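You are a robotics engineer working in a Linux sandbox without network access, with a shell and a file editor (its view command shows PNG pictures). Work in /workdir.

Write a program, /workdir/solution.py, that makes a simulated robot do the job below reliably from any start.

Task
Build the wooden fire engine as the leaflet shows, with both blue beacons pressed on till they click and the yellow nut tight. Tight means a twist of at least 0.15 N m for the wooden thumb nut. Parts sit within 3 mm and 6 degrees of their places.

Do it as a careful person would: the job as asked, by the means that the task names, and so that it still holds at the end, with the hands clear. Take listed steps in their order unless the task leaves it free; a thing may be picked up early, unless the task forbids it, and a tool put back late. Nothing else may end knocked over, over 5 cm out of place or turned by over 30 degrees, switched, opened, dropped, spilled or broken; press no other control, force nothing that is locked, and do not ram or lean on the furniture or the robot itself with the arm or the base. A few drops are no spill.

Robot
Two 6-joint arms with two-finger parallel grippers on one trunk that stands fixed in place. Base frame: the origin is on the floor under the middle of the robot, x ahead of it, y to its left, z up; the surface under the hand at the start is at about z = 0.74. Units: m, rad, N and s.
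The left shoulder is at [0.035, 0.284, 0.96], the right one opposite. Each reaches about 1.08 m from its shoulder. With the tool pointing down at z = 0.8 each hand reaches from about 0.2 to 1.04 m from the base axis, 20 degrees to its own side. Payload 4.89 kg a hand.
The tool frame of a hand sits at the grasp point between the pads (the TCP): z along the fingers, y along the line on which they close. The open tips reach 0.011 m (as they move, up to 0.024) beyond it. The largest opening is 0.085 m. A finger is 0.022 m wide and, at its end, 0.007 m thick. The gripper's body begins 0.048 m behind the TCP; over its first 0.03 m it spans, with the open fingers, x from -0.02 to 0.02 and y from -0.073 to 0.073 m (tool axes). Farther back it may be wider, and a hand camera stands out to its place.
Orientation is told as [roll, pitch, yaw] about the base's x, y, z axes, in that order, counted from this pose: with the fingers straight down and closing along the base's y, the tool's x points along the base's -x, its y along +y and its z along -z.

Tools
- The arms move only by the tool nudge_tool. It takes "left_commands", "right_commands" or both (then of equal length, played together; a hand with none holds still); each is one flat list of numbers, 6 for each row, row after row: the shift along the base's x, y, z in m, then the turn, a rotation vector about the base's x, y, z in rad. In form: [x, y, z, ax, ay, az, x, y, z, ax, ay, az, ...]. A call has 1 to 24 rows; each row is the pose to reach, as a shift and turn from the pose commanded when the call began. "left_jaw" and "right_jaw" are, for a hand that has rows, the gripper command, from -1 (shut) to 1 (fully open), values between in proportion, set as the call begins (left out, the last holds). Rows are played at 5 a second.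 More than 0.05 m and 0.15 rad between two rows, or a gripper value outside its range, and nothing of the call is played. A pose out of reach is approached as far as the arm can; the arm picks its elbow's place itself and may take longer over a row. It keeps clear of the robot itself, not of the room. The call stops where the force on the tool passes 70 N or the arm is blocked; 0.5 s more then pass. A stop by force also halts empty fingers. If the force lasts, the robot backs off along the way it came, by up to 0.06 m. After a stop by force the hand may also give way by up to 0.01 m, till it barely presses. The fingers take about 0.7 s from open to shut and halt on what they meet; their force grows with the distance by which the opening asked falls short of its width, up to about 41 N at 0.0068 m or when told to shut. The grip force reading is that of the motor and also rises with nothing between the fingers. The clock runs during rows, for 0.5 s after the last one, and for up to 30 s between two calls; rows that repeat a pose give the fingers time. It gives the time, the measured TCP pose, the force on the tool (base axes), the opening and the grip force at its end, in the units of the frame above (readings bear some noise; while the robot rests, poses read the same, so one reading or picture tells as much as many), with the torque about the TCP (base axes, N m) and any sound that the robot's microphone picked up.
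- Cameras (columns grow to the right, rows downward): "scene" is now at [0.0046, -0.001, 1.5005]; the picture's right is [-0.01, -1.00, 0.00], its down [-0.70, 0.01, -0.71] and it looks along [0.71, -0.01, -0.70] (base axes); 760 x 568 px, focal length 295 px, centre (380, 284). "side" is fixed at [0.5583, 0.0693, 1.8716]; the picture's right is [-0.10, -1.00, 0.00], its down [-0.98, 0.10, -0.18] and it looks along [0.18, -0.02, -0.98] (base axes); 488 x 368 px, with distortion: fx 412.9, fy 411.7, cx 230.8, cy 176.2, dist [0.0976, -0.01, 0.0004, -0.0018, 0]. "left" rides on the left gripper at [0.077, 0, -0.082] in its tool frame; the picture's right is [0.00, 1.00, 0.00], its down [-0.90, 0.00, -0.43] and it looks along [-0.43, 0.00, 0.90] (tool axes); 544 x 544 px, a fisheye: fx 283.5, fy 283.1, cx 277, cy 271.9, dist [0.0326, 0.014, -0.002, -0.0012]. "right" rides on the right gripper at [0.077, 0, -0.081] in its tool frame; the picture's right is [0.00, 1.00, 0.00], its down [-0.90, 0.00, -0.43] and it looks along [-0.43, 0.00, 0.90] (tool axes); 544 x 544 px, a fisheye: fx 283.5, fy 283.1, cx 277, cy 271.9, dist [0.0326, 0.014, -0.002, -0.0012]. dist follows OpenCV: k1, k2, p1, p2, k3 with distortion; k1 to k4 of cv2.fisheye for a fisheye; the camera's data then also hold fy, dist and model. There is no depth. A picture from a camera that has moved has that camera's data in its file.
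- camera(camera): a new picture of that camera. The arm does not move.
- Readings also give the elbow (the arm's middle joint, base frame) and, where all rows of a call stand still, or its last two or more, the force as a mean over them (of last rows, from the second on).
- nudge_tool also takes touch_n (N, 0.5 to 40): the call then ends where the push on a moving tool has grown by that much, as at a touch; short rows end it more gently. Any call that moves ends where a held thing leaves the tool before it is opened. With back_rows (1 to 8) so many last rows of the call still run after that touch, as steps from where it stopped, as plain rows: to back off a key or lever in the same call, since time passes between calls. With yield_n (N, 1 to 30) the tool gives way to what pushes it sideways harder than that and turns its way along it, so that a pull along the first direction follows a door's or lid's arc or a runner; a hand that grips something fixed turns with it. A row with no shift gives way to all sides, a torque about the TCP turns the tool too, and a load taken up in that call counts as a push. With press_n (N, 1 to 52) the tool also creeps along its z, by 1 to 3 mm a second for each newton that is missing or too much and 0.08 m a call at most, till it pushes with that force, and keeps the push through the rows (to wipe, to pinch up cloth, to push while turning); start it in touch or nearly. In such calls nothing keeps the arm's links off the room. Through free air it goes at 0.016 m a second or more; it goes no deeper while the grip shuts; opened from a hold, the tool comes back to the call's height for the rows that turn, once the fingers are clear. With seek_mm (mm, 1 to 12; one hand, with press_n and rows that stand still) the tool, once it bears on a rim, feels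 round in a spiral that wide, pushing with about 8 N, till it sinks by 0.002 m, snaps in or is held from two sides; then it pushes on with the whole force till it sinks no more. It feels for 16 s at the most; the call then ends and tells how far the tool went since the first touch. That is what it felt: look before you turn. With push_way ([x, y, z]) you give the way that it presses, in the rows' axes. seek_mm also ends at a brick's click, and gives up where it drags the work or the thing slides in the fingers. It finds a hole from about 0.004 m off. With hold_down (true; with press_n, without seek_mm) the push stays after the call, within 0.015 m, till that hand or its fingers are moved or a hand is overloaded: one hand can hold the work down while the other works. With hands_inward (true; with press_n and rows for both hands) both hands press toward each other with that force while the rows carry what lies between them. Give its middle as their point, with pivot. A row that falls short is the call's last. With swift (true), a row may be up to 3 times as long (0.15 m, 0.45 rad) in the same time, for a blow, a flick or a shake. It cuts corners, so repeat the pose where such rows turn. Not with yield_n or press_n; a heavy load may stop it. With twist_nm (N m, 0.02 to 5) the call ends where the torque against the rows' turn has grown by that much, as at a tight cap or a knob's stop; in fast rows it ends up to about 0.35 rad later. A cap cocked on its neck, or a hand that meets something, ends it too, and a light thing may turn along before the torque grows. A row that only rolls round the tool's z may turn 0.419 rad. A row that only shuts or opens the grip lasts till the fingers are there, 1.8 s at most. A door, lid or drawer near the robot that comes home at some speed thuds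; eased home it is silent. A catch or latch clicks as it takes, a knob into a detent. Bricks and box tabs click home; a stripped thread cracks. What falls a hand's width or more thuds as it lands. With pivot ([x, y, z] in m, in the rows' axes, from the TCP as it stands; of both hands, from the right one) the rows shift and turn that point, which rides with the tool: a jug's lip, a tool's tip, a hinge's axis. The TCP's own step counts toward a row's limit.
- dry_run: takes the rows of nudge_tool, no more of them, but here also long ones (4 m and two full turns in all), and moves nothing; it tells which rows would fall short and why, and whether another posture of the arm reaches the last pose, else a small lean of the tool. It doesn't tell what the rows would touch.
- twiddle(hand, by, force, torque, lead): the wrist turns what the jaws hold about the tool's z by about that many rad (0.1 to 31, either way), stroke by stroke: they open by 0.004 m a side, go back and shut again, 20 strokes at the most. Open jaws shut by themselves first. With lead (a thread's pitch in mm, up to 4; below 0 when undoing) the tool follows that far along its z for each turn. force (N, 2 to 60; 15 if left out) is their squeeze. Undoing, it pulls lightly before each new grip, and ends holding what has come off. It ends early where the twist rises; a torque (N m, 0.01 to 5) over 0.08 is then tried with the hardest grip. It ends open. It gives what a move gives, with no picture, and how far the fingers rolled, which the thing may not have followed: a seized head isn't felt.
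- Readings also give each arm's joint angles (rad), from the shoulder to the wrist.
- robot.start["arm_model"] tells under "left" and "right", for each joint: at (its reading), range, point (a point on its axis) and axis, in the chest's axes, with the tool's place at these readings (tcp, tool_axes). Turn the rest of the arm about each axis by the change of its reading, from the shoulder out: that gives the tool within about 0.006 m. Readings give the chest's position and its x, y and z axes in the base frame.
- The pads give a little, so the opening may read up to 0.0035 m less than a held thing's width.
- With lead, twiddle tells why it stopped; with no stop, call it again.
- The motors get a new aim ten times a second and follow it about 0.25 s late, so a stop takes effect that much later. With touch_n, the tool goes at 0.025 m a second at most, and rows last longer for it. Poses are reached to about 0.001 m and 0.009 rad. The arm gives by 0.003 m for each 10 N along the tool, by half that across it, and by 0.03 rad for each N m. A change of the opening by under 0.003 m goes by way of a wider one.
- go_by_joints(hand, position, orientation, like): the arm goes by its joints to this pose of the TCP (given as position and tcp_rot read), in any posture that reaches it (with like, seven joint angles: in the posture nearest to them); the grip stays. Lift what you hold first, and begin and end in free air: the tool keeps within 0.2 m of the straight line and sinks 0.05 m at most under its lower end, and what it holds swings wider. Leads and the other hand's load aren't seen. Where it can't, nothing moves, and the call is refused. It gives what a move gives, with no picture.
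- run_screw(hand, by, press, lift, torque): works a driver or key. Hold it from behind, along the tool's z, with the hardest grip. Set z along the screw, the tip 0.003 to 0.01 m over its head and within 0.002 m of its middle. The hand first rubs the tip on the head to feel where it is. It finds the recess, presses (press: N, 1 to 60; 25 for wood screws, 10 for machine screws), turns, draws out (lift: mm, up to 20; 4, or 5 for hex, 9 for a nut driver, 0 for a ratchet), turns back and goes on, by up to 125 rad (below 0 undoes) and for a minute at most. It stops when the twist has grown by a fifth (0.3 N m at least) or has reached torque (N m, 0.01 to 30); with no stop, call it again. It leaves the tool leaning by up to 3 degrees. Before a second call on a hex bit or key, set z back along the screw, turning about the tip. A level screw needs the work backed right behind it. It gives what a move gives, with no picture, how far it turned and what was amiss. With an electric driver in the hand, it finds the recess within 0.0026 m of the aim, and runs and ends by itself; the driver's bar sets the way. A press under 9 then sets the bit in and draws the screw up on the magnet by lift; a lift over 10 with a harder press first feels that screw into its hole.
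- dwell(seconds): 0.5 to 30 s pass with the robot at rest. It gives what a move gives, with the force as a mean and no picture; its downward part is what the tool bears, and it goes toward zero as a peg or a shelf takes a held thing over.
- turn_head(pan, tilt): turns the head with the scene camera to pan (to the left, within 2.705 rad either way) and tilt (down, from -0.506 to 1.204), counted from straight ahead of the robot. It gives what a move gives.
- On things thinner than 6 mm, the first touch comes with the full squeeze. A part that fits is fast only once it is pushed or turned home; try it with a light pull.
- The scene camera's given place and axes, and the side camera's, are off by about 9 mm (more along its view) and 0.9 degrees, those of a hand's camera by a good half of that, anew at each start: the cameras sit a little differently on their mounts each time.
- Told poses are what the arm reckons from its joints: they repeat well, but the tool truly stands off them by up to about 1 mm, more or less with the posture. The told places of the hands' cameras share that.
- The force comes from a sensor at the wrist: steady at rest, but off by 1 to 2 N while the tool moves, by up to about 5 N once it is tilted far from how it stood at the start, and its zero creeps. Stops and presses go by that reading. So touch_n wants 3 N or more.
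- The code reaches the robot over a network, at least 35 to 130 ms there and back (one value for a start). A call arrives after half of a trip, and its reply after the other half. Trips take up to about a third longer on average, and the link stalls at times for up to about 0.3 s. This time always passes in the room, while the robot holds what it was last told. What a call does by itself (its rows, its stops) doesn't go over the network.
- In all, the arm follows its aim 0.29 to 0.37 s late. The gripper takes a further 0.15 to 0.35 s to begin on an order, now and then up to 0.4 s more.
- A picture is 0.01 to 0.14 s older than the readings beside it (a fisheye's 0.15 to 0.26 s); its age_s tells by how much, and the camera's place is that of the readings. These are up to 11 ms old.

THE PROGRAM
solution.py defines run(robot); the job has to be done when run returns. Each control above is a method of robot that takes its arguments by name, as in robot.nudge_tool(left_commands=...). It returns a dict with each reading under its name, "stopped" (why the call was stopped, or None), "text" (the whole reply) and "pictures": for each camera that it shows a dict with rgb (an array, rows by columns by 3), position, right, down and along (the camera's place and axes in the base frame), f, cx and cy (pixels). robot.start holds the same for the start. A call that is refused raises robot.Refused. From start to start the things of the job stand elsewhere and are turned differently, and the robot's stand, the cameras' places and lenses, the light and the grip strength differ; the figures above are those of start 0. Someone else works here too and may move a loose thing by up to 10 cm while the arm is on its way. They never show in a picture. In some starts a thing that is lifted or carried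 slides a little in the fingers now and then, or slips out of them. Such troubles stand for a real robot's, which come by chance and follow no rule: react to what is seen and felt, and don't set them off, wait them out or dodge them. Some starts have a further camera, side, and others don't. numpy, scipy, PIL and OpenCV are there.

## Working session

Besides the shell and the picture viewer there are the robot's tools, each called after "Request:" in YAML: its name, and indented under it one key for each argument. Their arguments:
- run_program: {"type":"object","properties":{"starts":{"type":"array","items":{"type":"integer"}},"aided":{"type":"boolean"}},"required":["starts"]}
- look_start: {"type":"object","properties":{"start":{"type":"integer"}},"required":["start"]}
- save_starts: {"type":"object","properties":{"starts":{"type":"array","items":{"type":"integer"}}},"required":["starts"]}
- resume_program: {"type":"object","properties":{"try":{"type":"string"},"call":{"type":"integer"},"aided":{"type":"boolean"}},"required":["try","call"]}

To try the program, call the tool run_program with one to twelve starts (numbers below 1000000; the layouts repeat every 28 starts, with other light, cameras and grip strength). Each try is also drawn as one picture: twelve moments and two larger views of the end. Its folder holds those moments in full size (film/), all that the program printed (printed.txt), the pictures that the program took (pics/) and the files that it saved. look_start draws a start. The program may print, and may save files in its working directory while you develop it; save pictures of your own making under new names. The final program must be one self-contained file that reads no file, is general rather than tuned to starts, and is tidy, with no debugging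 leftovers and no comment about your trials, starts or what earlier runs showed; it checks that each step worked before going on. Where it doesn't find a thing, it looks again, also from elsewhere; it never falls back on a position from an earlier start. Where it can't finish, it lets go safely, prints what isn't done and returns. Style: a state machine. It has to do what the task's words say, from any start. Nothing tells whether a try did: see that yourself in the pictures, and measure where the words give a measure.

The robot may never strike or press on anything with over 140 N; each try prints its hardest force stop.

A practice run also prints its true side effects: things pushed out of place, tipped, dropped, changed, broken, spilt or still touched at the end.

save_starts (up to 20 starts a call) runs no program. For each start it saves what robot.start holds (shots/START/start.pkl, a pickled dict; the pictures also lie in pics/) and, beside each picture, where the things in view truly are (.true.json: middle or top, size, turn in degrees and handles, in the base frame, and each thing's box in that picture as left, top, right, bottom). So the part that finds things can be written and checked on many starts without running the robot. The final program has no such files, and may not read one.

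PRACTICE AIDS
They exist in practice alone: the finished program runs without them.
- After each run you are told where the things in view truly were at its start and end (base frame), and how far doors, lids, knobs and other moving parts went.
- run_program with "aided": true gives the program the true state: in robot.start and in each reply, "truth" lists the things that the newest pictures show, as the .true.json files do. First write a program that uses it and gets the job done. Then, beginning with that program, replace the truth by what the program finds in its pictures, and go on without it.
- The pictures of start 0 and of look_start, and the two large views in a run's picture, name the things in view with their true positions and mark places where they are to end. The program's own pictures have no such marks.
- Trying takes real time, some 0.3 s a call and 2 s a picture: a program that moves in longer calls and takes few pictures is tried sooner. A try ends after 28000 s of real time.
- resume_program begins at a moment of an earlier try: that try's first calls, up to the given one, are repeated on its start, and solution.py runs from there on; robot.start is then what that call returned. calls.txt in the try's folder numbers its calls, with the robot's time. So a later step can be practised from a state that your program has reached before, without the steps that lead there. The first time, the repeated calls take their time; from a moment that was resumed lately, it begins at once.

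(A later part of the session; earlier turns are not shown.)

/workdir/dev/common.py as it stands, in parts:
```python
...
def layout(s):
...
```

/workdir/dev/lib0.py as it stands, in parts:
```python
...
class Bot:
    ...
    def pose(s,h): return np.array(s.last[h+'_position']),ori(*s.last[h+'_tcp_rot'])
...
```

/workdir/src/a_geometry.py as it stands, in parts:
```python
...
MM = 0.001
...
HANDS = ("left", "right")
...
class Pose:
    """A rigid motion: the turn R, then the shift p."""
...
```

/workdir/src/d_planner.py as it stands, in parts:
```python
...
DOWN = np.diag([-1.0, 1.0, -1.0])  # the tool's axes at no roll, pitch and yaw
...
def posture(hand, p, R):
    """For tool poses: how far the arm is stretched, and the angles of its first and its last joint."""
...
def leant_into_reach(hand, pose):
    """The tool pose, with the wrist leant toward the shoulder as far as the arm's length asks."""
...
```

```bash
cd /workdir; cat src/d_planner.py src/e_world.py
```

```text
# ------------------------------------------------------------------------------------------------ the arms

DOWN = np.diag([-1.0, 1.0, -1.0])  # the tool's axes at no roll, pitch and yaw
EYE = np.array([0.077, 0, -0.082])  # the hand camera's rough place in the tool frame
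MOST_STRETCH, MOST_ROLL = 0.811, 2.98


def shoulder(hand):
    return np.array([0.06, 0.42 * SIDE[hand], 0.96])


def wrist_axes(hand, p, R):
    """For tool poses: where the last two joints meet, the level way in which the arm reaches out, and the
    fifth joint's axis."""
    wrist = p - 0.242 * R[..., 2]
    x, y, _ = np.moveaxis(wrist - shoulder(hand), -1, 0)
    bearing = np.arctan2(y, x) + SIDE[hand] * np.arcsin(0.134 / np.hypot(x, y))
    out = np.stack([np.cos(bearing), np.sin(bearing), 0 * bearing], -1)
    return wrist, out, unit(np.cross(R[..., 2], np.cross(UP, out)))


def posture(hand, p, R):
    """For tool poses: how far the arm is stretched, and the angles of its first and its last joint."""
    wrist, out, fifth = wrist_axes(hand, p, R)
    span = wrist - 0.1 * fifth - shoulder(hand)
    roll = np.arctan2((np.cross(fifth, R[..., 0]) * R[..., 2]).sum(-1), -(fifth * R[..., 0]).sum(-1))
    bearing = np.arctan2(out[..., 1], out[..., 0])
    return np.hypot((span * out).sum(-1), span[..., 2]), -SIDE[hand] * bearing, SIDE[hand] * roll


def arm_line(hand, tool):
    """Points along the middle of the wrist's links and of the forearm at its lowest."""
    wrist, out, fifth = wrist_axes(hand, tool.p, tool.R)
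    bend = wrist - 0.1 * fifth
    corners = [wrist - 0.012 * tool.R[:, 2], bend, bend + 0.14 * SIDE[hand] * np.cross(UP, out), shoulder(hand)]
    return np.vstack([np.linspace(a, b, count) for a, b, count in zip(corners, corners[1:], (4, 5, 20))])


def in_reach(hand, p, R):
    """Whether the arm gets to the tool poses and stays clear of the other, parked one."""
    stretch, _, roll = posture(hand, p, R)
    own_side = SIDE[hand] * (p - 0.242 * R[..., 2])[..., 1] > -0.27
    return (stretch < MOST_STRETCH) & (stretch > 0.3) & (np.abs(roll) < MOST_ROLL) & own_side


def leant_into_reach(hand, pose):
    """The tool pose, with the wrist leant toward the shoulder as far as the arm's length asks."""
    for _ in range(40):
        if posture(hand, pose.p, pose.R)[0] < MOST_STRETCH:
            break
        pose = Pose(pose.p, rotation(0.02 * np.cross(wrist_axes(hand, pose.p, pose.R)[1], UP)) @ pose.R)
    return pose


def tool_axes(tilt_x, tilt_y, yaw):
    return rotation([tilt_x, tilt_y, 0]) @ spin(yaw) @ DOWN


def attitude(hand, pose):
    """The inverse of tool_axes, with the yaw counted as the last joint has to go."""
    axis = np.cross(-UP, pose.R[:, 2])
    tilt = unit(axis) * np.arctan2(np.linalg.norm(axis), -pose.R[2, 2])
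    _, first, last = posture(hand, pose.p, pose.R)
    near = SIDE[hand] * (last - first)
    return np.r_[tilt[:2], near + wrap(Pose(R=rotation(-tilt) @ pose.R @ DOWN).yaw - near)]


def between(hand, start, end, pace=0.04, turn_pace=0.12):
    """Tool poses on the straight way from start (left out) to end that keep within the last joint's range."""
    a, b = attitude(hand, start), attitude(hand, end)
    count = int(max(np.linalg.norm(end.p - start.p) / pace, np.linalg.norm(b - a) / turn_pace)) + 1
    return [Pose(start.p + f * (end.p - start.p), tool_axes(*(a + f * (b - a)))) for f in np.arange(1, count + 1) / count]


# -------------------------------------------------------------------------------------------------- planning

ROOMY, TIGHT = 9 * MM, 1.5 * MM  # a gap that is as good as any, and the least that is tried
MOST_COST = 14.0                 # the most awkward transfer that is tried
LET_GO = 8 * MM                  # by how much the fingers open to let go of a part


class Space:
    """The things that stand in the way, as a cloud of points."""

    def __init__(self, things):
        self.points = np.vstack([np.zeros((0, 3))] + [thing.pose(thing.shape.cloud) for thing in things])

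    def gap(self, solids, pose, shifts=np.zeros((1, 3)), enough=ROOMY):
        """The least gap round the solids at the pose, over all the shifts."""
        low, high = solids.at(pose).bounds()
        low, high = low + shifts.min(0) - enough, high + shifts.max(0) + enough
        near = self.points[((self.points > low) & (self.points < high)).all(1)]
        return solids.gap(pose.inverse()((near - shifts[:, None]).reshape(-1, 3)), enough)

    def tree(self):
        return cKDTree(self.points)

    def clears_arm(self, hand, tool):
        line = arm_line(hand, tool)
        return line[:, 2].min() > TABLE + 0.065 and np.isinf(self.tree.query(line, distance_upper_bound=0.058)[0]).all()


def along(way, spacing=0.012):
    return np.linspace(np.zeros(3), way, int(np.linalg.norm(way) / spacing) + 2)


Grasp = namedtuple("Grasp", "tool width cost")  # tool: its pose in the part's frame
Transfer = namedtuple("Transfer", "thing hand grasp source opening slide cost goal")


@functools.lru_cache(maxsize=None)
def grasps(shape, rest, exact):
    """The ways to hold a resting part by two opposite sides, leaving out those that its symmetry repeats.

    Exact ones are fit for putting it on its dowels. The others may lean more, cant and hold it by an end.
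    """
    size = np.abs(rest.R) @ shape.size
    height, turns = size[2], shape.turns if rest is UPRIGHT else 1
    frame = rest.inverse() @ Pose(rest(UP * shape.size[2] / 2) * (1, 1, 0))
    pad = np.array(list(itertools.product(np.linspace(-0.01, 0.01, 6), [0], np.linspace(-0.037, -0.001, 19))))
    floors = (0.012, 0.028) if height > 0.06 else (height - 0.022, height - 0.013) if height > 0.024 else (0.0022,)
    found = []
    for quarter in range({1: 4, 2: 2}.get(turns, 1)):
        width, face = size[quarter % 2], size[1 - quarter % 2]
        flat = shape.turns in (1, 2) or rest is not UPRIGHT
        furthest = 0.005 if not flat else min(face / 2 - 0.007, 0.04) if exact else face / 2 + 0.003
        offsets = [o * MM for o in (0, 4, 10, 15, 20, 25, 30, 40, 50, 60) if o * MM <= furthest and width < 0.08]
        leans = np.radians(np.arange(-35, 56, 5) if exact else np.arange(-45, 61, 5))
        cants = np.radians([0] if exact else [0, -4, 4, -8, 8, -14, 14])
        for lean, cant, floor in itertools.product(leans, cants, floors):
            axes = rotation([cant, 0, 0]) @ rotation([0, lean, 0]) @ DOWN
            skew = abs(np.sin(cant)) * (width / 2 + 0.003)
            if floor + 2 * skew > height - 0.003:
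                continue
            tip = UP * (floor + skew + 0.011 * abs(axes[2, 0]))
            patch = tip + pad @ axes.T
            centre = patch[patch[:, 2] < height].mean(0) * (1, 1, 0)
            for offset in {sign * o for o in offsets for sign in (1, -1)}:
                tool = Pose(tip - centre + (offset, 0, 0) - tip_reach(width) * axes[:, 2], axes)
                cost = (((lean - 0.2) / 0.4) ** 2 + (offset / (0.014 if flat else 0.006)) ** 2 if exact else
                        ((lean - 0.2) / 0.7) ** 2 + (offset / face * 2.6) ** 2 + 5 * skew / height)
                found.append(Grasp(frame @ Pose(R=spin((quarter + 1) * np.pi / 2)) @ tool, width,
                                   cost + 0.4 * (floor > floors[0])))
    return found


def symmetries(shape):
    count = shape.turns or 24
    return [Pose(R=spin(2 * np.pi * k / count)) for k in range(count)]


def crampedness(gap):
    return np.inf if gap < TIGHT else 4 * ((ROOMY - gap) / (ROOMY - TIGHT)) ** 2


def strain(hand, p, R, rise):
    """A cost for tool poses near the arm's limits, which is infinite where they, or the way up, are beyond them."""
    stretch, _, roll = posture(hand, p + UP * rise, R)
    good = (np.abs(R[..., 2, 1]) < 0.3) & (R[..., 2, 2] < -0.45) & in_reach(hand, p, R) & in_reach(hand, p + UP * rise, R)
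    return np.where(good, ramp(stretch, 0.79, 0.81) + 2 * ramp(np.abs(roll), 2.85, 3.0), np.inf)


def strains(hand, poses, tools, rise):
    """The strain for each grasp's tool pose (rows) at each pose of the part (columns)."""
    R = np.array([pose.R for pose in poses])
    p = np.array([pose.p for pose in poses]) + np.einsum("nij,gj->gni", R, [tool.p for tool in tools])
    return strain(hand, p, np.einsum("nij,gjk->gnik", R, [tool.R for tool in tools]), rise)


def best_goal(hand, grasp, goals, costs, sink, space, most=MOST_COST):
    """The cost and the pose of the best goal for a part so held, which comes down by sink at the last."""
    best, body = (most, None), gripper_solids(min(grasp.width + LET_GO, WIDEST))
    for k in np.argsort(costs):
        if costs[k] >= best[0]:
            break
        tool = goals[k] @ grasp.tool
        if space.gap(body, tool) > TIGHT and body.at(tool).bounds()[0][2] > TABLE and space.clears_arm(hand, tool):
            cost = costs[k] + crampedness(space.gap(body, tool.raised(4 * MM), along(UP * sink, 0.02)))
            best = (cost, goals[k]) if cost < best[0] else best
    return best


def way_out(thing, space):
    """The shortest level shift after which the thing can be lifted freely, or None."""
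    solids, pose = thing.shape.solids, thing.pose
    now = space.gap(solids, pose, enough=3 * MM)
    for length in (0, 0.004, 0.008, 0.014, 0.022, 0.032, 0.045, 0.06):
        ways = [spin(k * np.pi / 12)[:, 0] * length for k in range(24 if length else 1)]
        gaps = [space.gap(solids, pose.shifted(way), along(UP * 0.05)) for way in ways]
        for k in np.argsort(gaps)[::-1]:
            if gaps[k] > 3 * MM and space.gap(solids, pose, along(ways[k], 0.004)) > now - 0.5 * MM:
                return ways[k]
    return None


def picking(hand, grasp, source, shape, slide_out, space):
    """How cramped it is to pick a part up from the source pose, and the best opening to come down with."""
    tool, shut = source @ grasp.tool, gripper_solids(grasp.width)
    best = (np.inf, 0)
    if (space.gap(shut, tool) < TIGHT or shut.at(tool).bounds()[0][2] < TABLE + MM or not space.clears_arm(hand, tool)
            or gripper_solids(grasp.width + LET_GO).gap(grasp.tool.inverse()(shape.cloud), ROOMY) < 2 * MM):
        return best
    least = space.gap(shut, tool, np.vstack([along(slide_out), slide_out + along(UP * 0.04)]))
    for spare, cost in ((0.016, 0), (0.011, 0.2), (0.007, 0.7)):
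        opening = min(grasp.width + spare, WIDEST)
        body = gripper_solids(opening)
        if cost + crampedness(least) < best[0] and body.at(tool).bounds()[0][2] > TABLE + MM:
            best = min(best, (cost + crampedness(min(space.gap(body, tool, along(UP * 0.04, 0.02)), least)), opening))
    return best


def plan_transfer(thing, space, goals=None, sink=0.03, exact=False, surcharge=0.0):
    """The best way to take the thing to one of the goal poses, or without goals just to pick it up; or None."""
    slide_out, rest = way_out(thing, space), rest_of(thing)
    if slide_out is None or goals == [] or (exact and rest is not UPRIGHT):
        return None
    options = grasps(thing.shape, rest, exact)
    tools = [grasp.tool for grasp in options]
    sources = [thing.pose @ turn for turn in symmetries(thing.shape)] if rest is UPRIGHT else [thing.pose]
    pick = np.array([strains(hand, sources, tools, 0.035) for hand in HANDS]) + [[grasp.cost] for grasp in options]
    place = np.array([strains(hand, goals, tools, sink + 0.01) for hand in HANDS]) + surcharge if goals else 0
    least = pick + (place.min(2, keepdims=True) if goals else 0)
    best = Transfer(*[None] * 6, MOST_COST, None)
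    for h, g, k in zip(*np.unravel_index(np.argsort(least, axis=None), least.shape)):
        if least[h, g, k] > best.cost - 0.1:
            break
        hand, grasp, goal = HANDS[h], options[g], None
        cramp, opening = picking(hand, grasp, sources[k], thing.shape, slide_out, space)
        cost = pick[h, g, k] + cramp
        if goals and least[h, g, k] + cramp < best.cost:
            turn = np.abs(wrap(np.array([pose.yaw for pose in goals]) - sources[k].yaw))
            cost, goal = best_goal(hand, grasp, goals, cost + place[h, g] + 0.1 * turn, sink, space, best.cost)
        if cost < best.cost and (goal or not goals):
            best = Transfer(thing, hand, grasp, sources[k], opening, slide_out, cost, goal)
    return best if best.thing else None


def route(hand, start, end, body, space):
    """Tool poses that lead up from start, over everything and down to end; or None.

    body is what rides with the tool. Where turning on the spot is cramped, the way bends toward the robot.
    """
    def free(pose):
        return (body.at(pose).bounds()[0][2] > TABLE + 0.012 and space.gap(body, pose, enough=0.012) >= 0.012
                and space.clears_arm(hand, pose))

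    ways = itertools.product(np.arange(0, 0.32, 0.02), (0, 0.06, 0.14))
    for rise, pull in sorted(ways, key=sum):
        z = min(start.p[2], end.p[2]) + rise
        tops = [pose.raised(max(z - pose.p[2], 0)) for pose in (start, end)]
        stops = [tops[0], *(top.shifted([-pull, 0, 0]) for top in tops if pull), tops[1]]
        level = [pose for a, b in zip(stops, stops[1:]) for pose in between(hand, a, b, 0.02, 0.06)]
        if all(free(leant_into_reach(hand, pose)) for pose in level):
            stops = [start, *stops, end]
            poses = [pose for a, b in zip(stops, stops[1:]) for pose in between(hand, a, b)]
            stops = [start, *(leant_into_reach(hand, pose) for pose in poses)]
            return [pose for a, b in zip(stops, stops[1:]) for pose in between(hand, a, b)]
    return None


def squared(held, planned):
    """A part's pose in the tool frame once the pads have centred it and turned it parallel to them."""
    return planned.nudged(planned.step_to(held) * (1, 0, 1, 0, 1, 0))


def laden(width, shape, held):
    """The gripper with a part in it, in the tool frame."""
    return Solids.join([gripper_solids(width), shape.solids.at(held)])


def lookout(hand, entry, body, tips, engine, space):
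    """A tool pose near the entry pose from which the camera sees the tips past the gripper and its load."""
    probes = np.vstack([tips + spin(k * np.pi / 3) @ (0.008, 0, 0.001) for k in range(6)])
    across = unit(entry.R[:, 1] * (1, 1, 0))
    shifts = [back * np.cross(across, UP) + side * across + rise * UP for back, side, rise in itertools.product(
        (0, 0.02, 0.04, 0.06, 0.08), (0, -0.025, 0.025, -0.05, 0.05), (0.015, 0.04, 0.07))]

    def cost(shift):
        tool = entry.shifted(shift)
        blockers = Solids.join([body.at(tool).grown(2 * MM), engine.solids])
        return blockers.hide(probes, tool(EYE)).mean() + np.linalg.norm(shift) / 0.3

    poses = (entry.shifted(shift) for shift in sorted(shifts, key=cost))
    return next((pose for pose in poses if in_reach(hand, pose.p, pose.R) and space.clears_arm(hand, pose)
                 and space.gap(body, pose, along(UP * 0.04), 0.013) >= 0.013), entry.raised(0.012))


def outlooks(hand, point, body, space, count=4):
    """Tool poses that show a point on the table from several sides."""
    poses, yaws = [], []
    for lean, yaw in itertools.product((0, 0.35, 0.7), np.arange(-4, 4) * np.pi / 4):
        R = tool_axes(0, -lean, yaw)
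        sight = R @ (-0.3, 0, 0.95)
        eye = point + sight * (0.19 + R[2] @ EYE) / sight[2]
        pose = Pose(eye - R @ EYE, R)
        if (all(abs(wrap(yaw - other)) > 1 for other in yaws) and in_reach(hand, pose.p, R)
                and space.gap(body, pose, along(UP * 0.1, 0.02), 0.02) >= 0.02):
            poses.append(pose)
            yaws.append(yaw)
    return sorted(poses[:count], key=lambda pose: attitude(hand, pose)[2])


# --------------------------------------------------------------------------------------- what is on the table

EASY = 3.5  # a transfer that costs no more than this is taken without a look for a better way


class World:
    """Where everything is believed to be, and what follows from that."""

    def __init__(self):
        self.built = 0        # how many of the steps are done
        self.engine = None    # the chassis with what is on it
        self.fixtures = []    # the leaflet and the carton
        self.loose = []       # the parts that lie on the table
        self.table = None     # the corners of a stretch that is known to be table

    def things(self, without=None):
        return [thing for thing in (self.engine, *self.fixtures, *self.loose) if thing and thing is not without]

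    def space(self, without=None):
        return Space(self.things(without))

    def missing(self, in_hand=None):
        """The shapes that are still needed and whose places aren't known."""
        known = Counter(thing.shape for thing in (*self.loose, in_hand) if thing)
        return list((Counter(step.shape for step in STEPS[self.built:]) - known).elements())

    def advance(self):
        self.built += 1
        self.engine.shape = engine_shape(self.built)

    def find_fixtures(self, views):
        behind = np.array([[self.engine.pose.p[0], WORK_AREA[0, 1]], WORK_AREA[1] + (0.06, 0)])
        plan = Plan(views, [self.engine], behind, 5 * MM)
        self.fixtures = [thing for thing in (find_large(plan, LEAFLET, 6), find_large(plan, CARTON, 8)) if thing]

    def mark_table(self):
        points = np.vstack([thing.pose(thing.shape.cloud) for thing in (self.engine, *self.loose)])
        self.table = cv2.convexHull((points[:, :2] / MM).astype(np.float32))

    def track(self, views, thing):
        """Follows a thing that may have shifted a little on the table. False if the views don't show it there."""
        others, anchor = self.things(thing), settled(thing)
        trial = Thing(thing.shape, anchor)
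        fit(views, trial, others)
        moved = Thing(thing.shape, slide(views, trial, others, 0.012, 0.0015, np.radians([-4, -2, 0, 2, 4]))[1])
        fit(views, moved, others, anchor=anchor)
        ratings = [rate(views, trial, others), rate(views, moved, others) - 0.05]
        log("  track", thing.shape.name, np.round(ratings, 2), thing.pose.step_to(trial.pose) * 1000)  # DEV
        if max(ratings) < DOUBTFUL:
            return False
        pose = (trial, moved)[np.argmax(ratings)].pose
        thing.pose = pose if thing.shape.turns or rest_of(thing) is not UPRIGHT else Pose(pose.p, anchor.R)
        return True

    def gone(self, views, things):
        """Those of the things that the views ought to show and don't."""
        lost = []
        for thing in things:
            good = [view for view in nearest_views(views, thing) if plainly_shown(view, thing, self.things(thing))]
            if good and not self.track(good, thing):
                lost.append(thing)
        return lost

    def update(self, views, area, in_hand):
        """Finds in the area what has moved or is missing, and tells whether the engine's place is known."""
        for thing in self.gone(views, self.loose):
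            self.loose.remove(thing)
        if self.gone(views, [self.engine]):
            found = find_large(Plan(views, self.things(self.engine), area, 5 * MM), self.engine.shape, 3)
            if found is None:
                return False
            before, self.engine = self.engine, found
            if not self.track(nearest_views(views, found), found):
                self.engine = before
                return False
        if views and self.missing(in_hand):
            self.loose += find_parts(views, self.missing(in_hand), self.things(), area, fallen=True)
        return True

    def guided(self, views):
        """The engine's pose, trimmed so that the next step's dowels are just where the views show them."""
        guides = Thing(STEPS[self.built].guides, self.engine.pose)
        stack = [Thing(step.shape, self.engine.pose @ step.seat.raised(-2 * MM)) for step in STEPS[:self.built]]
        fit(views, guides, stack, stiffness((0.3, 0.3, 0.1), (0.01, 0.01, 0.1)), (3, 2))
        log("  guides", (guides.pose(STEPS[self.built].tips) - self.engine.pose(STEPS[self.built].tips)).ravel() * 1000, "z %.1f" % ((self.engine.pose.p[2] - TABLE) * 1000), [len(v.trace(guides, v.blockers(stack)).points) for v in views], "%.2f" % agreement(views, guides, stack)[0])  # DEV
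        centre, R = STEPS[self.built].tips.mean(0), spin(guides.pose.yaw)
        return Pose(guides.pose(centre) - R @ centre, R)

    def goal_for(self, hand, job, held, goals, sink=0.03, surcharge=0.0):
        """The best of the goals for the job's part as it is now held, or None."""
        if not goals:
            return None
        grasp = Grasp(held.inverse(), job.grasp.width, 0)
        costs = strains(hand, goals, [grasp.tool], sink)[0] + surcharge
        costs += [0.5 * abs(wrap(goal.yaw - job.goal.yaw)) for goal in goals]
        return best_goal(hand, grasp, goals, costs, sink, self.space())[1]

    def seats(self):
        """The poses in which the next step's part sits right."""
        step = STEPS[self.built]
        return [self.engine.pose @ step.seat @ turn for turn in symmetries(step.shape)]

    def spots(self, thing):
        """Upright poses for the thing on free stretches of the table, and a cost for each. Cheapest are those
        between the robot and the engine, which both hands reach with ease."""
        grid = level_grid(WORK_AREA, 0.02, TABLE).reshape(-1, 3)
        inside = np.array([cv2.pointPolygonTest(self.table, tuple(point[:2] / MM), True) * MM for point in grid])
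        grid = grid[inside > thing.shape.size[:2].max() / 2 - 0.01]
        handy = self.engine.pose.p * (1, 0.5, 1) - (0.16, 0, 0)
        taken = cKDTree(self.space(thing).points[::3, :2])
        rim = thing.shape.edges[::len(thing.shape.edges) // 24, :3]
        count = 8 if thing.shape.turns in (1, 2) else 12
        poses, costs = [], []
        for R in (spin(self.engine.pose.yaw + 2 * np.pi * k / count) for k in range(count)):
            room = taken.query((grid[:, None] + rim @ R.T)[..., :2], distance_upper_bound=0.08)[0].min(1)
            cost = np.where(room > 0.018, 3 * ramp(room, 0.075, 0.018), np.inf) + np.linalg.norm(grid - handy, axis=1) / 0.25
            for _ in range(5):
                if cost.min(initial=np.inf) < np.inf:
                    poses.append(Pose(grid[cost.argmin()], R))
                    costs.append(cost.min())
                    cost[np.linalg.norm(grid - poses[-1].p, axis=1) < 0.08] = np.inf
        return poses, np.array(costs) - min(costs, default=0)

    def to_seat(self, thing):
        return plan_transfer(thing, self.space(thing), self.seats(), STEPS[self.built].entries.max(), exact=True)

    def to_spot(self, thing):
        poses, costs = self.spots(thing)
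        return plan_transfer(thing, self.space(thing), poses, surcharge=costs)

    def detour(self, mover, part):
        """A transfer of the mover to a free spot after which the part gets to its seat, and the cost of that way."""
        home, best = mover.pose, (np.inf, None)
        poses, costs = self.spots(mover)
        for _ in range(3 if mover is part else 1):
            job = plan_transfer(mover, self.space(mover), poses, surcharge=costs)
            if job is None:
                break
            mover.pose = job.goal
            onward = self.to_seat(part)
            further = onward.cost if onward else np.inf if mover is part else self.detour(part, part)[0] + 1
            mover.pose = home
            own = job.cost - costs[poses.index(job.goal)]
            best = min(best, (max(own, further) + 1, job), key=lambda option: option[0])
            if further < max(own, EASY - 1):
                break
            costs += [np.array_equal(pose.p, job.goal.p) + 2 * np.array_equal(pose.R, job.goal.R) for pose in poses]
        return best

    def shut_in(self):
        """The parts that would be hard to pick up once the next step is done, and are less so now."""
        grown = Thing(engine_shape(self.built + 1), self.engine.pose)
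        needed = [step.shape for step in STEPS[self.built + 1:]]
        for thing in self.loose:
            if thing.shape in needed and grown.solids.gap(thing.middle[None], 0.25) < 0.25:
                later = plan_transfer(thing, Space([grown, *self.fixtures]))
                if later is None or later.cost > EASY:
                    now = plan_transfer(thing, Space([self.engine, *self.fixtures]))
                    if now and (later is None or now.cost < later.cost - 0.5):
                        yield thing

    def next_job(self):
        """The transfer that serves the next step best, or None; and whether it ends on the engine."""
        parts = [thing for thing in self.loose if thing.shape is STEPS[self.built].shape]
        for thing in self.shut_in():
            if thing in parts and len(parts) > 1:
                parts = [thing]
            elif job := self.to_spot(thing):
                return job, False
        options = [(np.inf, None, False)] + [(job.cost, job, True) for job in map(self.to_seat, parts) if job]
        pairs = [(part, part) for part in parts]
        pairs += [(thing, part) for part in parts for thing in self.loose
                  if thing is not part and Space([thing]).gap(part.shape.solids, part.pose, enough=0.05) < 0.05]
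        for mover, part in pairs:
            if min(option[0] for option in options) > EASY:
                options.append((*self.detour(mover, part), False))
        return min(options, key=lambda option: option[0])[1:]
```

```bash
cd /workdir; cat dev/common.py dev/ed.py dev/ov.py lg; ls runs dev
```

```text
import glob,pickle,time,os,sys
os.chdir("/workdir")
for f in sorted(glob.glob('/workdir/src/[a-y]_*.py')): exec(compile(open(f).read(),f,'exec'))
np.set_printoptions(precision=2,suppress=True,linewidth=200)
NAMES={'fire engine chassis':CHASSIS,'cab block':CAB,'cab wall':WALL,'cab roof':ROOF,'firefighter figure':FIGURE,'water tank block':TANK,'locker block':LOCKER,'deck board':DECK,'ladder rest':REST,'turntable ring':RING,'toy ladder':LADDER,'hose reel':REEL,'blue beacon':BEACON,'wooden thumb nut':NUT}
def truth(T):
    out=[]
    for t in T:
        s=NAMES[t['name']]; P=Pose([*t['centre'][:2],TABLE],spin(np.radians(t['yaw'])))
        if s is CHASSIS: P=P@Pose([0.0035,0,0])
        out.append(Thing(s,P))
    return out
def load(f):
    S=pickle.load(open(f,'rb')); T=S[0]['truth'] if '004' not in f else S[-1]['truth']
    m={h:Pose() for h in HANDS}; V=[]
    for s in S:
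        if s['tag']=='leaf': continue
        h=s['cam']; L=s['last']
        tool=Pose(L[h+'_position'],Rotation.from_euler('xyz',L[h+'_tcp_rot']).as_matrix()@np.diag([-1.,1,-1]))
        p=s['pic']
        if not m[h].p.any(): m[h]=tool.inverse()@Pose(p['position'],rotation(rotvec(np.c_[p['right'],p['down'],p['along']])))
        v=View(s['pic'],h,tool,L[h+'_width'],m); v.tag=s['tag']; V.append(v)
    return V,truth(T)
def overlay(view,things,k=3,crop=None,size=None):
    im=cv2.resize(view.rgb,None,fx=k,fy=k,interpolation=cv2.INTER_CUBIC)
    for t in things:
        tr=view.trace(t,view.blockers([o for o in things if o is not t],0.0005))
        for u in tr.pixels: cv2.circle(im,tuple(np.round(((u+.5)*k-.5)*16).astype(int).tolist()),16,(0,255,0),-1,cv2.LINE_AA,4)
    if crop is not None:
        u=(view.project(crop[0])+.5)*k; r=int(crop[1]*283/np.linalg.norm(crop[0]-view.camera.p)*k)
        im=cv2.getRectSubPix(im,(2*r,2*r),(float(u[0]),float(u[1])))
    return cv2.resize(im,(size,size),interpolation=cv2.INTER_AREA) if size else im
def sheet(ims,n,name='/workdir/dev/m.png'):
    ims=list(ims); ims+=[ims[0]*0]*(-len(ims)%n)
    cv2.imwrite(name,np.vstack([np.hstack(ims[i:i+n]) for i in range(0,len(ims),n)])[:,:,::-1])
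def loadcal():
    for f,(m,sl,ps) in pickle.load(open('/workdir/dev/cal.pkl','rb')).items():
        V,T=load(f)
        for h in HANDS: V[0].mounts[h]=Pose(*m[h])
        for v,s in zip(V,sl): v.slack=Pose(*s)
        for t,s in zip(T,ps): t.pose=Pose(*s)
        yield f,V,T
def layout(s):
    import json
    T={}
    for c in ['scene','side','left','right']:
        try: d=json.load(open(f'/workdir/shots/{s}/pics/000_{c}.true.json'))
        except: continue
        for t in d['things']: T[(t['name'],tuple(t['centre']))]=t
    T=truth(T.values()); ch=[t for t in T if t.shape is CHASSIS][0]
    loose=[t for t in T if t is not ch]
    x=max([1.02]+[t.pose.p[0]+t.shape.size[:2].max()/2+.005 for t in loose if abs(t.pose.p[1]-ch.pose.p[1])<.23])
    return ch,loose,[Thing(LEAFLET,Pose([x,ch.pose.p[1],TABLE]))]
def lean_of(g): return int(round(np.degrees(np.arcsin(g.tool.R[2,0]))))
exec(open('/workdir/dev/harness.py').read())
def kept(pat):
    for f in sorted(glob.glob('/workdir/runs/'+pat+'*.pkl')):
        v,t,o=undump(f); v.rgb=cv2.imdecode(v.rgb,1); yield f[14:],v,t,o
import glob
def path(k): return glob.glob('/workdir/src/%s_*.py'%k)[0] if len(k)==1 else '/workdir/'+k
def sub(k,a,b):
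    s=open(path(k)).read(); assert s.count(a)==1,(k,a,s.count(a)); open(path(k),'w').write(s.replace(a,b))
def span(k,a,b,new):
    """replace from the start of a up to (not including) b"""
    s=open(path(k)).read(); assert s.count(a)==1,(k,a,s.count(a)); i=s.index(a); j=s.index(b,i+1) if b else len(s); open(path(k),'w').write(s[:i]+new+s[j:])
from common import *
ims=[]; n=int(sys.argv[2])
for pat in sys.argv[3:]:
    for f,v,t,o in list(kept(pat))[:n]:
        v.fingers=gripper_solids(.2); im=overlay(v,[t]+o,5,(t.middle,float(sys.argv[1])),450); im=(255*(im/255)**.7).astype(np.uint8); cv2.putText(im,f,(5,20),0,0.5,(255,255,0),1); ims.append(im)
sheet(ims[:8],4)
#!/bin/bash
# lg RUN STEP : compact log of one step
awk -v s=$2 '/^== /{on=($4==s)} on' /workdir/runs/$1*/log.txt | sed -E 's/ T \[[^]]*\]//; s/stopped in row ([0-9]+) \((left|right) hand\): the force on the tool changed.{0,20}/TOUCH\1/; s/ cpu [0-9]+//; s/ +/ /g; s/\[ /[/g; s/,//g'
dev:
cal.pkl
cal.py
cam.py
common.py
det.py
e1.py
e2.py
e3.py
ed.py
harness.py
lay.png
layouts.py
leaf0.png
leaf1.png
leaf2.png
lib0.py
m.png
m2.png
mont.py
ov.py
plan.py
resid.py
show.py
t.py
x1.py
x2.py

runs:
003_start0
004_start0
005_start3
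006_start29
006_start36
006_start39
006_start40
006_start41
006_start43
006_start47
006_start51
006_start52
006_start55
007_start26
008_start26
009_start26
010_start26
011_start26
012_start26
013_start26
014_start26
014_start3
```

```bash
cd /workdir; ./lg 014_start26 13; echo; ./lg 014_start3 13 | grep -v '^#' | paste -sd'|'; ls runs/014_start26/at | sort -n | tail -8 | paste -sd' '; ls runs/014_start3/at | sort -n | tail -8 | paste -sd' '; ls runs/014_start26
```

```text
== CHOOSE step 13
JOB nut left seat cost 2.7 lean/cant [35. -0.] tool [0. 11.29 28.17] open 0.039 slide [0. 0. 0.] goal [0.86 -0.02 0.85]
== APPROACH step 13
#583 1122.6 l rows11 {'left_jaw': -0.082} [0.9347 0.1954 0.8095] [0.005 0.611 1.67] M [-0.92 0.94 -0.02] w 0.0394 0.1 
#584 camera left
 track engine after 12 steps [0.8 0.75] [-0.59 0.1 0.19 -1.41 -0.62 0.32]
 track firefighter [0.77 0.72] [-0.1 0.1 -0.07 0.12 0.34 0. ]
 track nut [0.55 0.5 ] [0.02 1.53 -0.02 -0.02 0.01 2.51]
== GRASP step 13
#585 1124.4 l rows3 [0.9348 0.1965 0.7994] [-0.005 0.611 1.672] M [-1.13 0.94 0.38] w 0.0394 0.0 
#586 1127.8 l rows13 {'touch_n': 4} [0.9346 0.1963 0.7682] [0.005 0.611 1.679] M [-1.14 1.02 0.55] w 0.0394 0.0 
#587 1130.2 l rows5 {'left_jaw': -1.0} [0.9346 0.1963 0.7683] [0.005 0.611 1.679] M [-1.27 1.16 0.5] w 0.0277 23.9 
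#588 1131.5 l rows3 [0.9344 0.196 0.7931] [0.004 0.611 1.668] F [-1.1 1.1 0.0] w 0.0277 23.7 
== CARRY step 13
#589 1137.3 l rows24 [0.8754 0.0905 0.933] [-0.045 -0.45 -0.663] F [-0.7 0.9 0.8] w 0.0277 23.5 
#590 1142.8 l rows24 [0.8138 -0.0219 0.9088] [0.0 0.611 -3.135] M [0.07 0.72 1.97] w 0.0277 23.9 
== ALIGN step 13
#591 camera left
 in hand [0.65 0.72] [0.15 0.28 0.11 0.01 -0.01 0.01] [-3.23 0.38 -0.59 0.16 -205.09 0.09]
 track engine after 12 steps [0.86 0.81] [-0.01 -0.25 -0.25 1.74 0.39 -2.43]
 guides [-0.03 0.15 -0. ] z 0.1 [29] 0.52
#592 1145.1 l rows5 [0.8528 -0.0205 0.8921] [-0.004 0.611 -3.142] M [0.25 0.68 2.19] w 0.0277 23.9 
#593 camera left
 in hand [0.58 0.62] [0.02 -0.08 0.02 -0. 0.01 -0.01] [-0.66 -0.13 1.31 -0.07 19.97 -0.06]
 guides [-0.03 0.15 -0. ] z 0.1 [29 0] 0.52
#594 1146.7 l rows3 [0.8527 -0.0217 0.8904] [-0.004 0.611 -3.142] M [-0.08 0.68 2.09] w 0.0277 23.7 
 entry error [0.19 0.32 -0.06 -3.29 -0.02 2.43]
== LOWER step 13
#595 1148.4 l rows5 [0.8527 -0.0217 0.8904] [-0.004 0.611 -3.142] M [0.07 0.75 1.99] w 0.0277 23.4 
#596 1150.2 l rows5 [0.8527 -0.0217 0.8905] [-0.004 0.611 -3.142] M [0.1 0.84 1.98] w 0.0277 23.5 
#597 1151.9 l rows5 [0.8528 -0.0217 0.8891] [-0.004 0.611 -3.142] M [-0.02 0.82 1.95] w 0.0277 23.7 
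 h 12.8 [-0.11 0.03 -0.03]
#598 1153.7 l rows5 [0.8527 -0.0218 0.8881] [-0.004 0.611 -3.142] M [0.07 0.94 1.79] w 0.0277 24.0 
 h 11.8 [-0.01 0.15 -0.19]
#599 1155.5 l rows5 [0.8526 -0.0216 0.8871] [-0.004 0.611 -3.142] M [-0.1 0.76 1.92] w 0.0277 23.5 
 h 10.8 [-0.18 -0.03 -0.06]
#600 1157.2 l rows5 [0.8527 -0.0214 0.8861] [-0.004 0.611 -3.142] M [0.01 0.76 2.25] w 0.0277 23.8 
 h 9.8 [-0.08 -0.03 0.27]
#601 1159.0 l rows5 [0.8527 -0.0218 0.8849] [-0.004 0.611 -3.142] M [0.09 0.67 2.0] w 0.0277 24.0 
 h 8.6 [0. -0.12 0.02]
#602 1160.8 l rows5 [0.8528 -0.0215 0.8838] [-0.004 0.611 -3.142] M [-0.08 0.63 2.04] w 0.0277 24.0 
 h 7.5 [-0.17 -0.16 0.06]
#603 1162.0 l rows3 {'touch_n': 4} [0.8525 -0.0217 0.8831] [-0.004 0.611 -3.14] F [0.1 1.1 2.6] w 0.0277 23.6 TOUCH3
#604 1163.8 l rows5 [0.8524 -0.0218 0.8831] [-0.003 0.613 -3.142] M [0.19 0.91 4.54] w 0.0277 23.7 
 h 6.8 [0.1 0.12 2.56]
== TIGHTEN step 13

== CHOOSE step 13|JOB nut right seat cost 0.3 lean/cant [5. 0.] tool [0. 1.06 27.07] open 0.044 slide [0. 0. 0.] goal [0.87 -0.18 0.85]|== APPROACH step 13| track nut [0.82 0.77] [0.71 0.03 0.27 -0.02 -0.04 5.57]|== GRASP step 13|== CARRY step 13|== ALIGN step 13| in hand [0.75 0.79] [-0.55 0.05 -0.05 -0.02 0.15 0. ] [-1.12 0.18 0.79 0.08 27.64 0.01]| track engine after 12 steps [0.77 0.72] [-0.18 0.18 0.42 1.05 0.75 0.33]| guides [-0.43 0.04 -0.02] z 0.8 [40] 0.53| in hand [0.77 0.8 ] [-0.04 0.02 0. -0.02 0.1 0. ] [-0.39 0.15 0.68 0.1 29.73 -0.02]| guides [-0.43 0.04 -0.02] z 0.8 [40 0] 0.53| entry error [-0.66 0.41 -0.06 1.99 -2.21 -3.23]| entry error [0.54 0.41 -0.36 -7.01 -0.36 4.57]| entry error [-0.36 0.21 -0.16 2.82 6.8 -2.31]|== LOWER step 13| h 13.9 [-0.03 0.71 0.63]| h 12.8 [0.11 0.59 0.26]| h 11.8 [0.23 0.47 0.04]| h 11.1 [0.16 0.71 -0.09]| h 9.9 [-0.07 0.12 0.14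]| h 8.8 [0.42 0.01 0.23]| h 8.0 [0.34 0.57 0.19]| h 6.9 [0.76 -0.01 2.19]|== TIGHTEN step 13
578.pkl 581.pkl 582.pkl 584.pkl 588.pkl 590.pkl 594.pkl 604.pkl
597.pkl 600.pkl 601.pkl 603.pkl 607.pkl 608.pkl 614.pkl 625.pkl
at
calls.txt
film
film.png
log.txt
pics
printed.txt
solution.py
views
```

View /workdir/dev/leaf2.png

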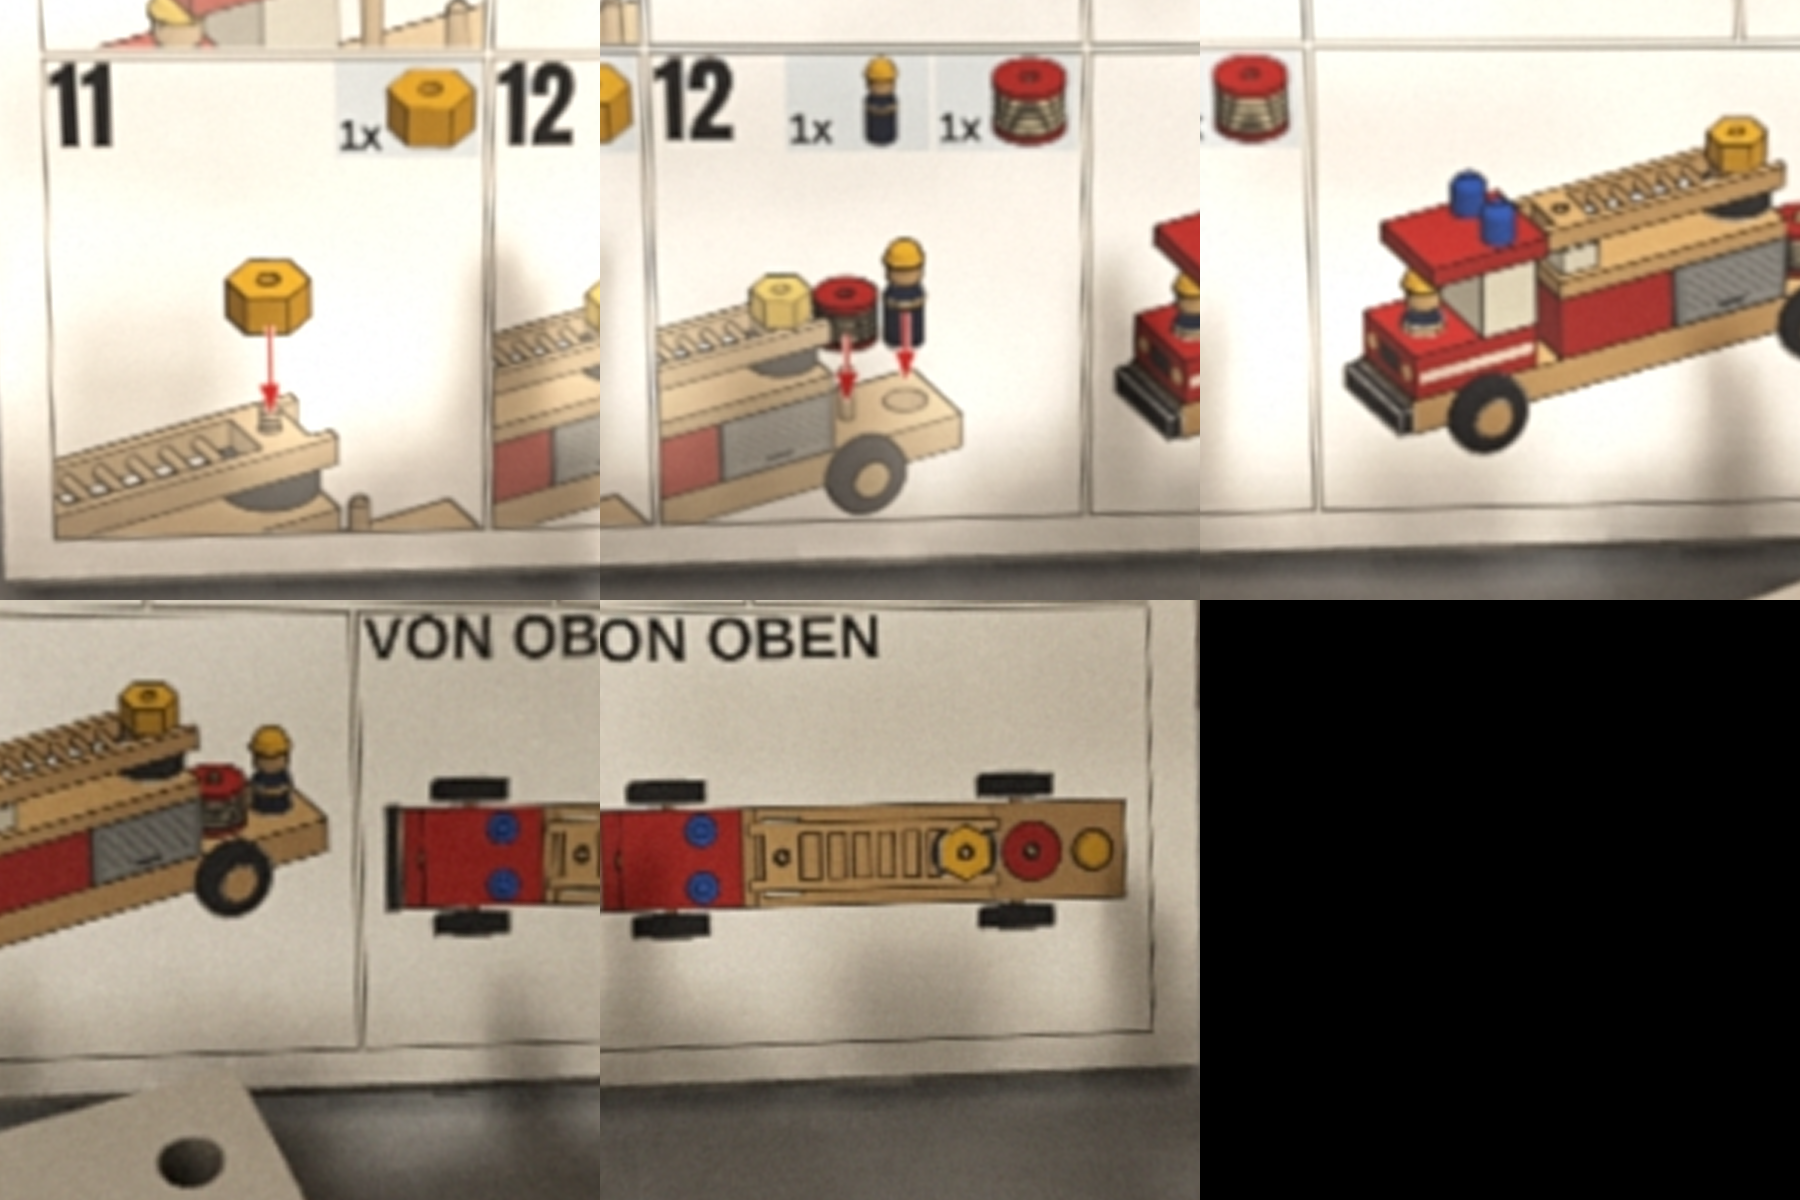

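```bash
cd /workdir/dev; export OMP_NUM_THREADS=1; cat > t.py <<'E'
from common import *
for s in range(28):
    ch,loose,fx=layout(s)
    p=ch.pose(np.array([57.6,0,108+7+26])*MM)
    out=[]
    for h in HANDS:
        P=Pose(p,DOWN); st=posture(h,P.p,P.R)[0]; L=leant_into_reach(h,P)
        out.append('%s %.3f lean %.0f'%(h[0],st,np.degrees(np.arccos(-L.R[2,2]))))
    print(s,(p*1000).round(),round(np.degrees(ch.pose.yaw)),out)
E
python t.py
```

```text
0 [824. -67. 881.] -92 ['l 0.812 lean 1', 'r 0.749 lean 0']
1 [865.  19. 881.] -90 ['l 0.806 lean 0', 'r 0.823 lean 3']
2 [ 865. -180.  881.] -90 ['l 0.910 lean 25', 'r 0.747 lean 0']
3 [ 865. -180.  881.] -90 ['l 0.910 lean 25', 'r 0.747 lean 0']
4 [871. -17. 881.] -90 ['l 0.828 lean 5', 'r 0.812 lean 1']
5 [ 865. -181.  881.] -90 ['l 0.910 lean 25', 'r 0.747 lean 0']
6 [ 865. -181.  881.] -90 ['l 0.910 lean 25', 'r 0.747 lean 0']
7 [865. -30. 881.] -90 ['l 0.829 lean 5', 'r 0.801 lean 0']
8 [865.  19. 881.] -90 ['l 0.806 lean 0', 'r 0.823 lean 3']
9 [865.  19. 881.] -90 ['l 0.806 lean 0', 'r 0.823 lean 3']
10 [ 865. -181.  881.] -90 ['l 0.910 lean 25', 'r 0.747 lean 0']
11 [ 877. -191.  881.] -100 ['l 0.926 lean 30', 'r 0.756 lean 0']
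12 [865. -81. 881.] -90 ['l 0.854 lean 10', 'r 0.780 lean 0']
13 [865. -81. 881.] -90 ['l 0.854 lean 10', 'r 0.780 lean 0']
14 [ 862. -200.  881.] -99 ['l 0.920 lean 28', 'r 0.739 lean 0']
15 [865. -31. 881.] -90 ['l 0.829 lean 5', 'r 0.801 lean 0']
16 [865. -31. 881.] -90 ['l 0.829 lean 5', 'r 0.801 lean 0']
17 [823. -26. 881.] -96 ['l 0.790 lean 0', 'r 0.766 lean 0']
18 [ 889. -167.  881.] -95 ['l 0.921 lean 29', 'r 0.773 lean 0']
19 [ 865. -181.  881.] -90 ['l 0.910 lean 25', 'r 0.747 lean 0']
20 [ 865. -181.  881.] -90 ['l 0.910 lean 25', 'r 0.747 lean 0']
21 [ 865. -180.  881.] -90 ['l 0.910 lean 25', 'r 0.747 lean 0']
22 [865. -31. 881.] -90 ['l 0.829 lean 5', 'r 0.801 lean 0']
23 [861.  43. 881.] -92 ['l 0.792 lean 0', 'r 0.831 lean 6']
24 [ 842. -116.  881.] -88 ['l 0.854 lean 10', 'r 0.746 lean 0']
25 [ 865. -131.  881.] -90 ['l 0.882 lean 17', 'r 0.762 lean 0']
26 [865. -31. 881.] -90 ['l 0.829 lean 5', 'r 0.801 lean 0']
27 [ 830. -100.  881.] -75 ['l 0.835 lean 6', 'r 0.741 lean 0']
```

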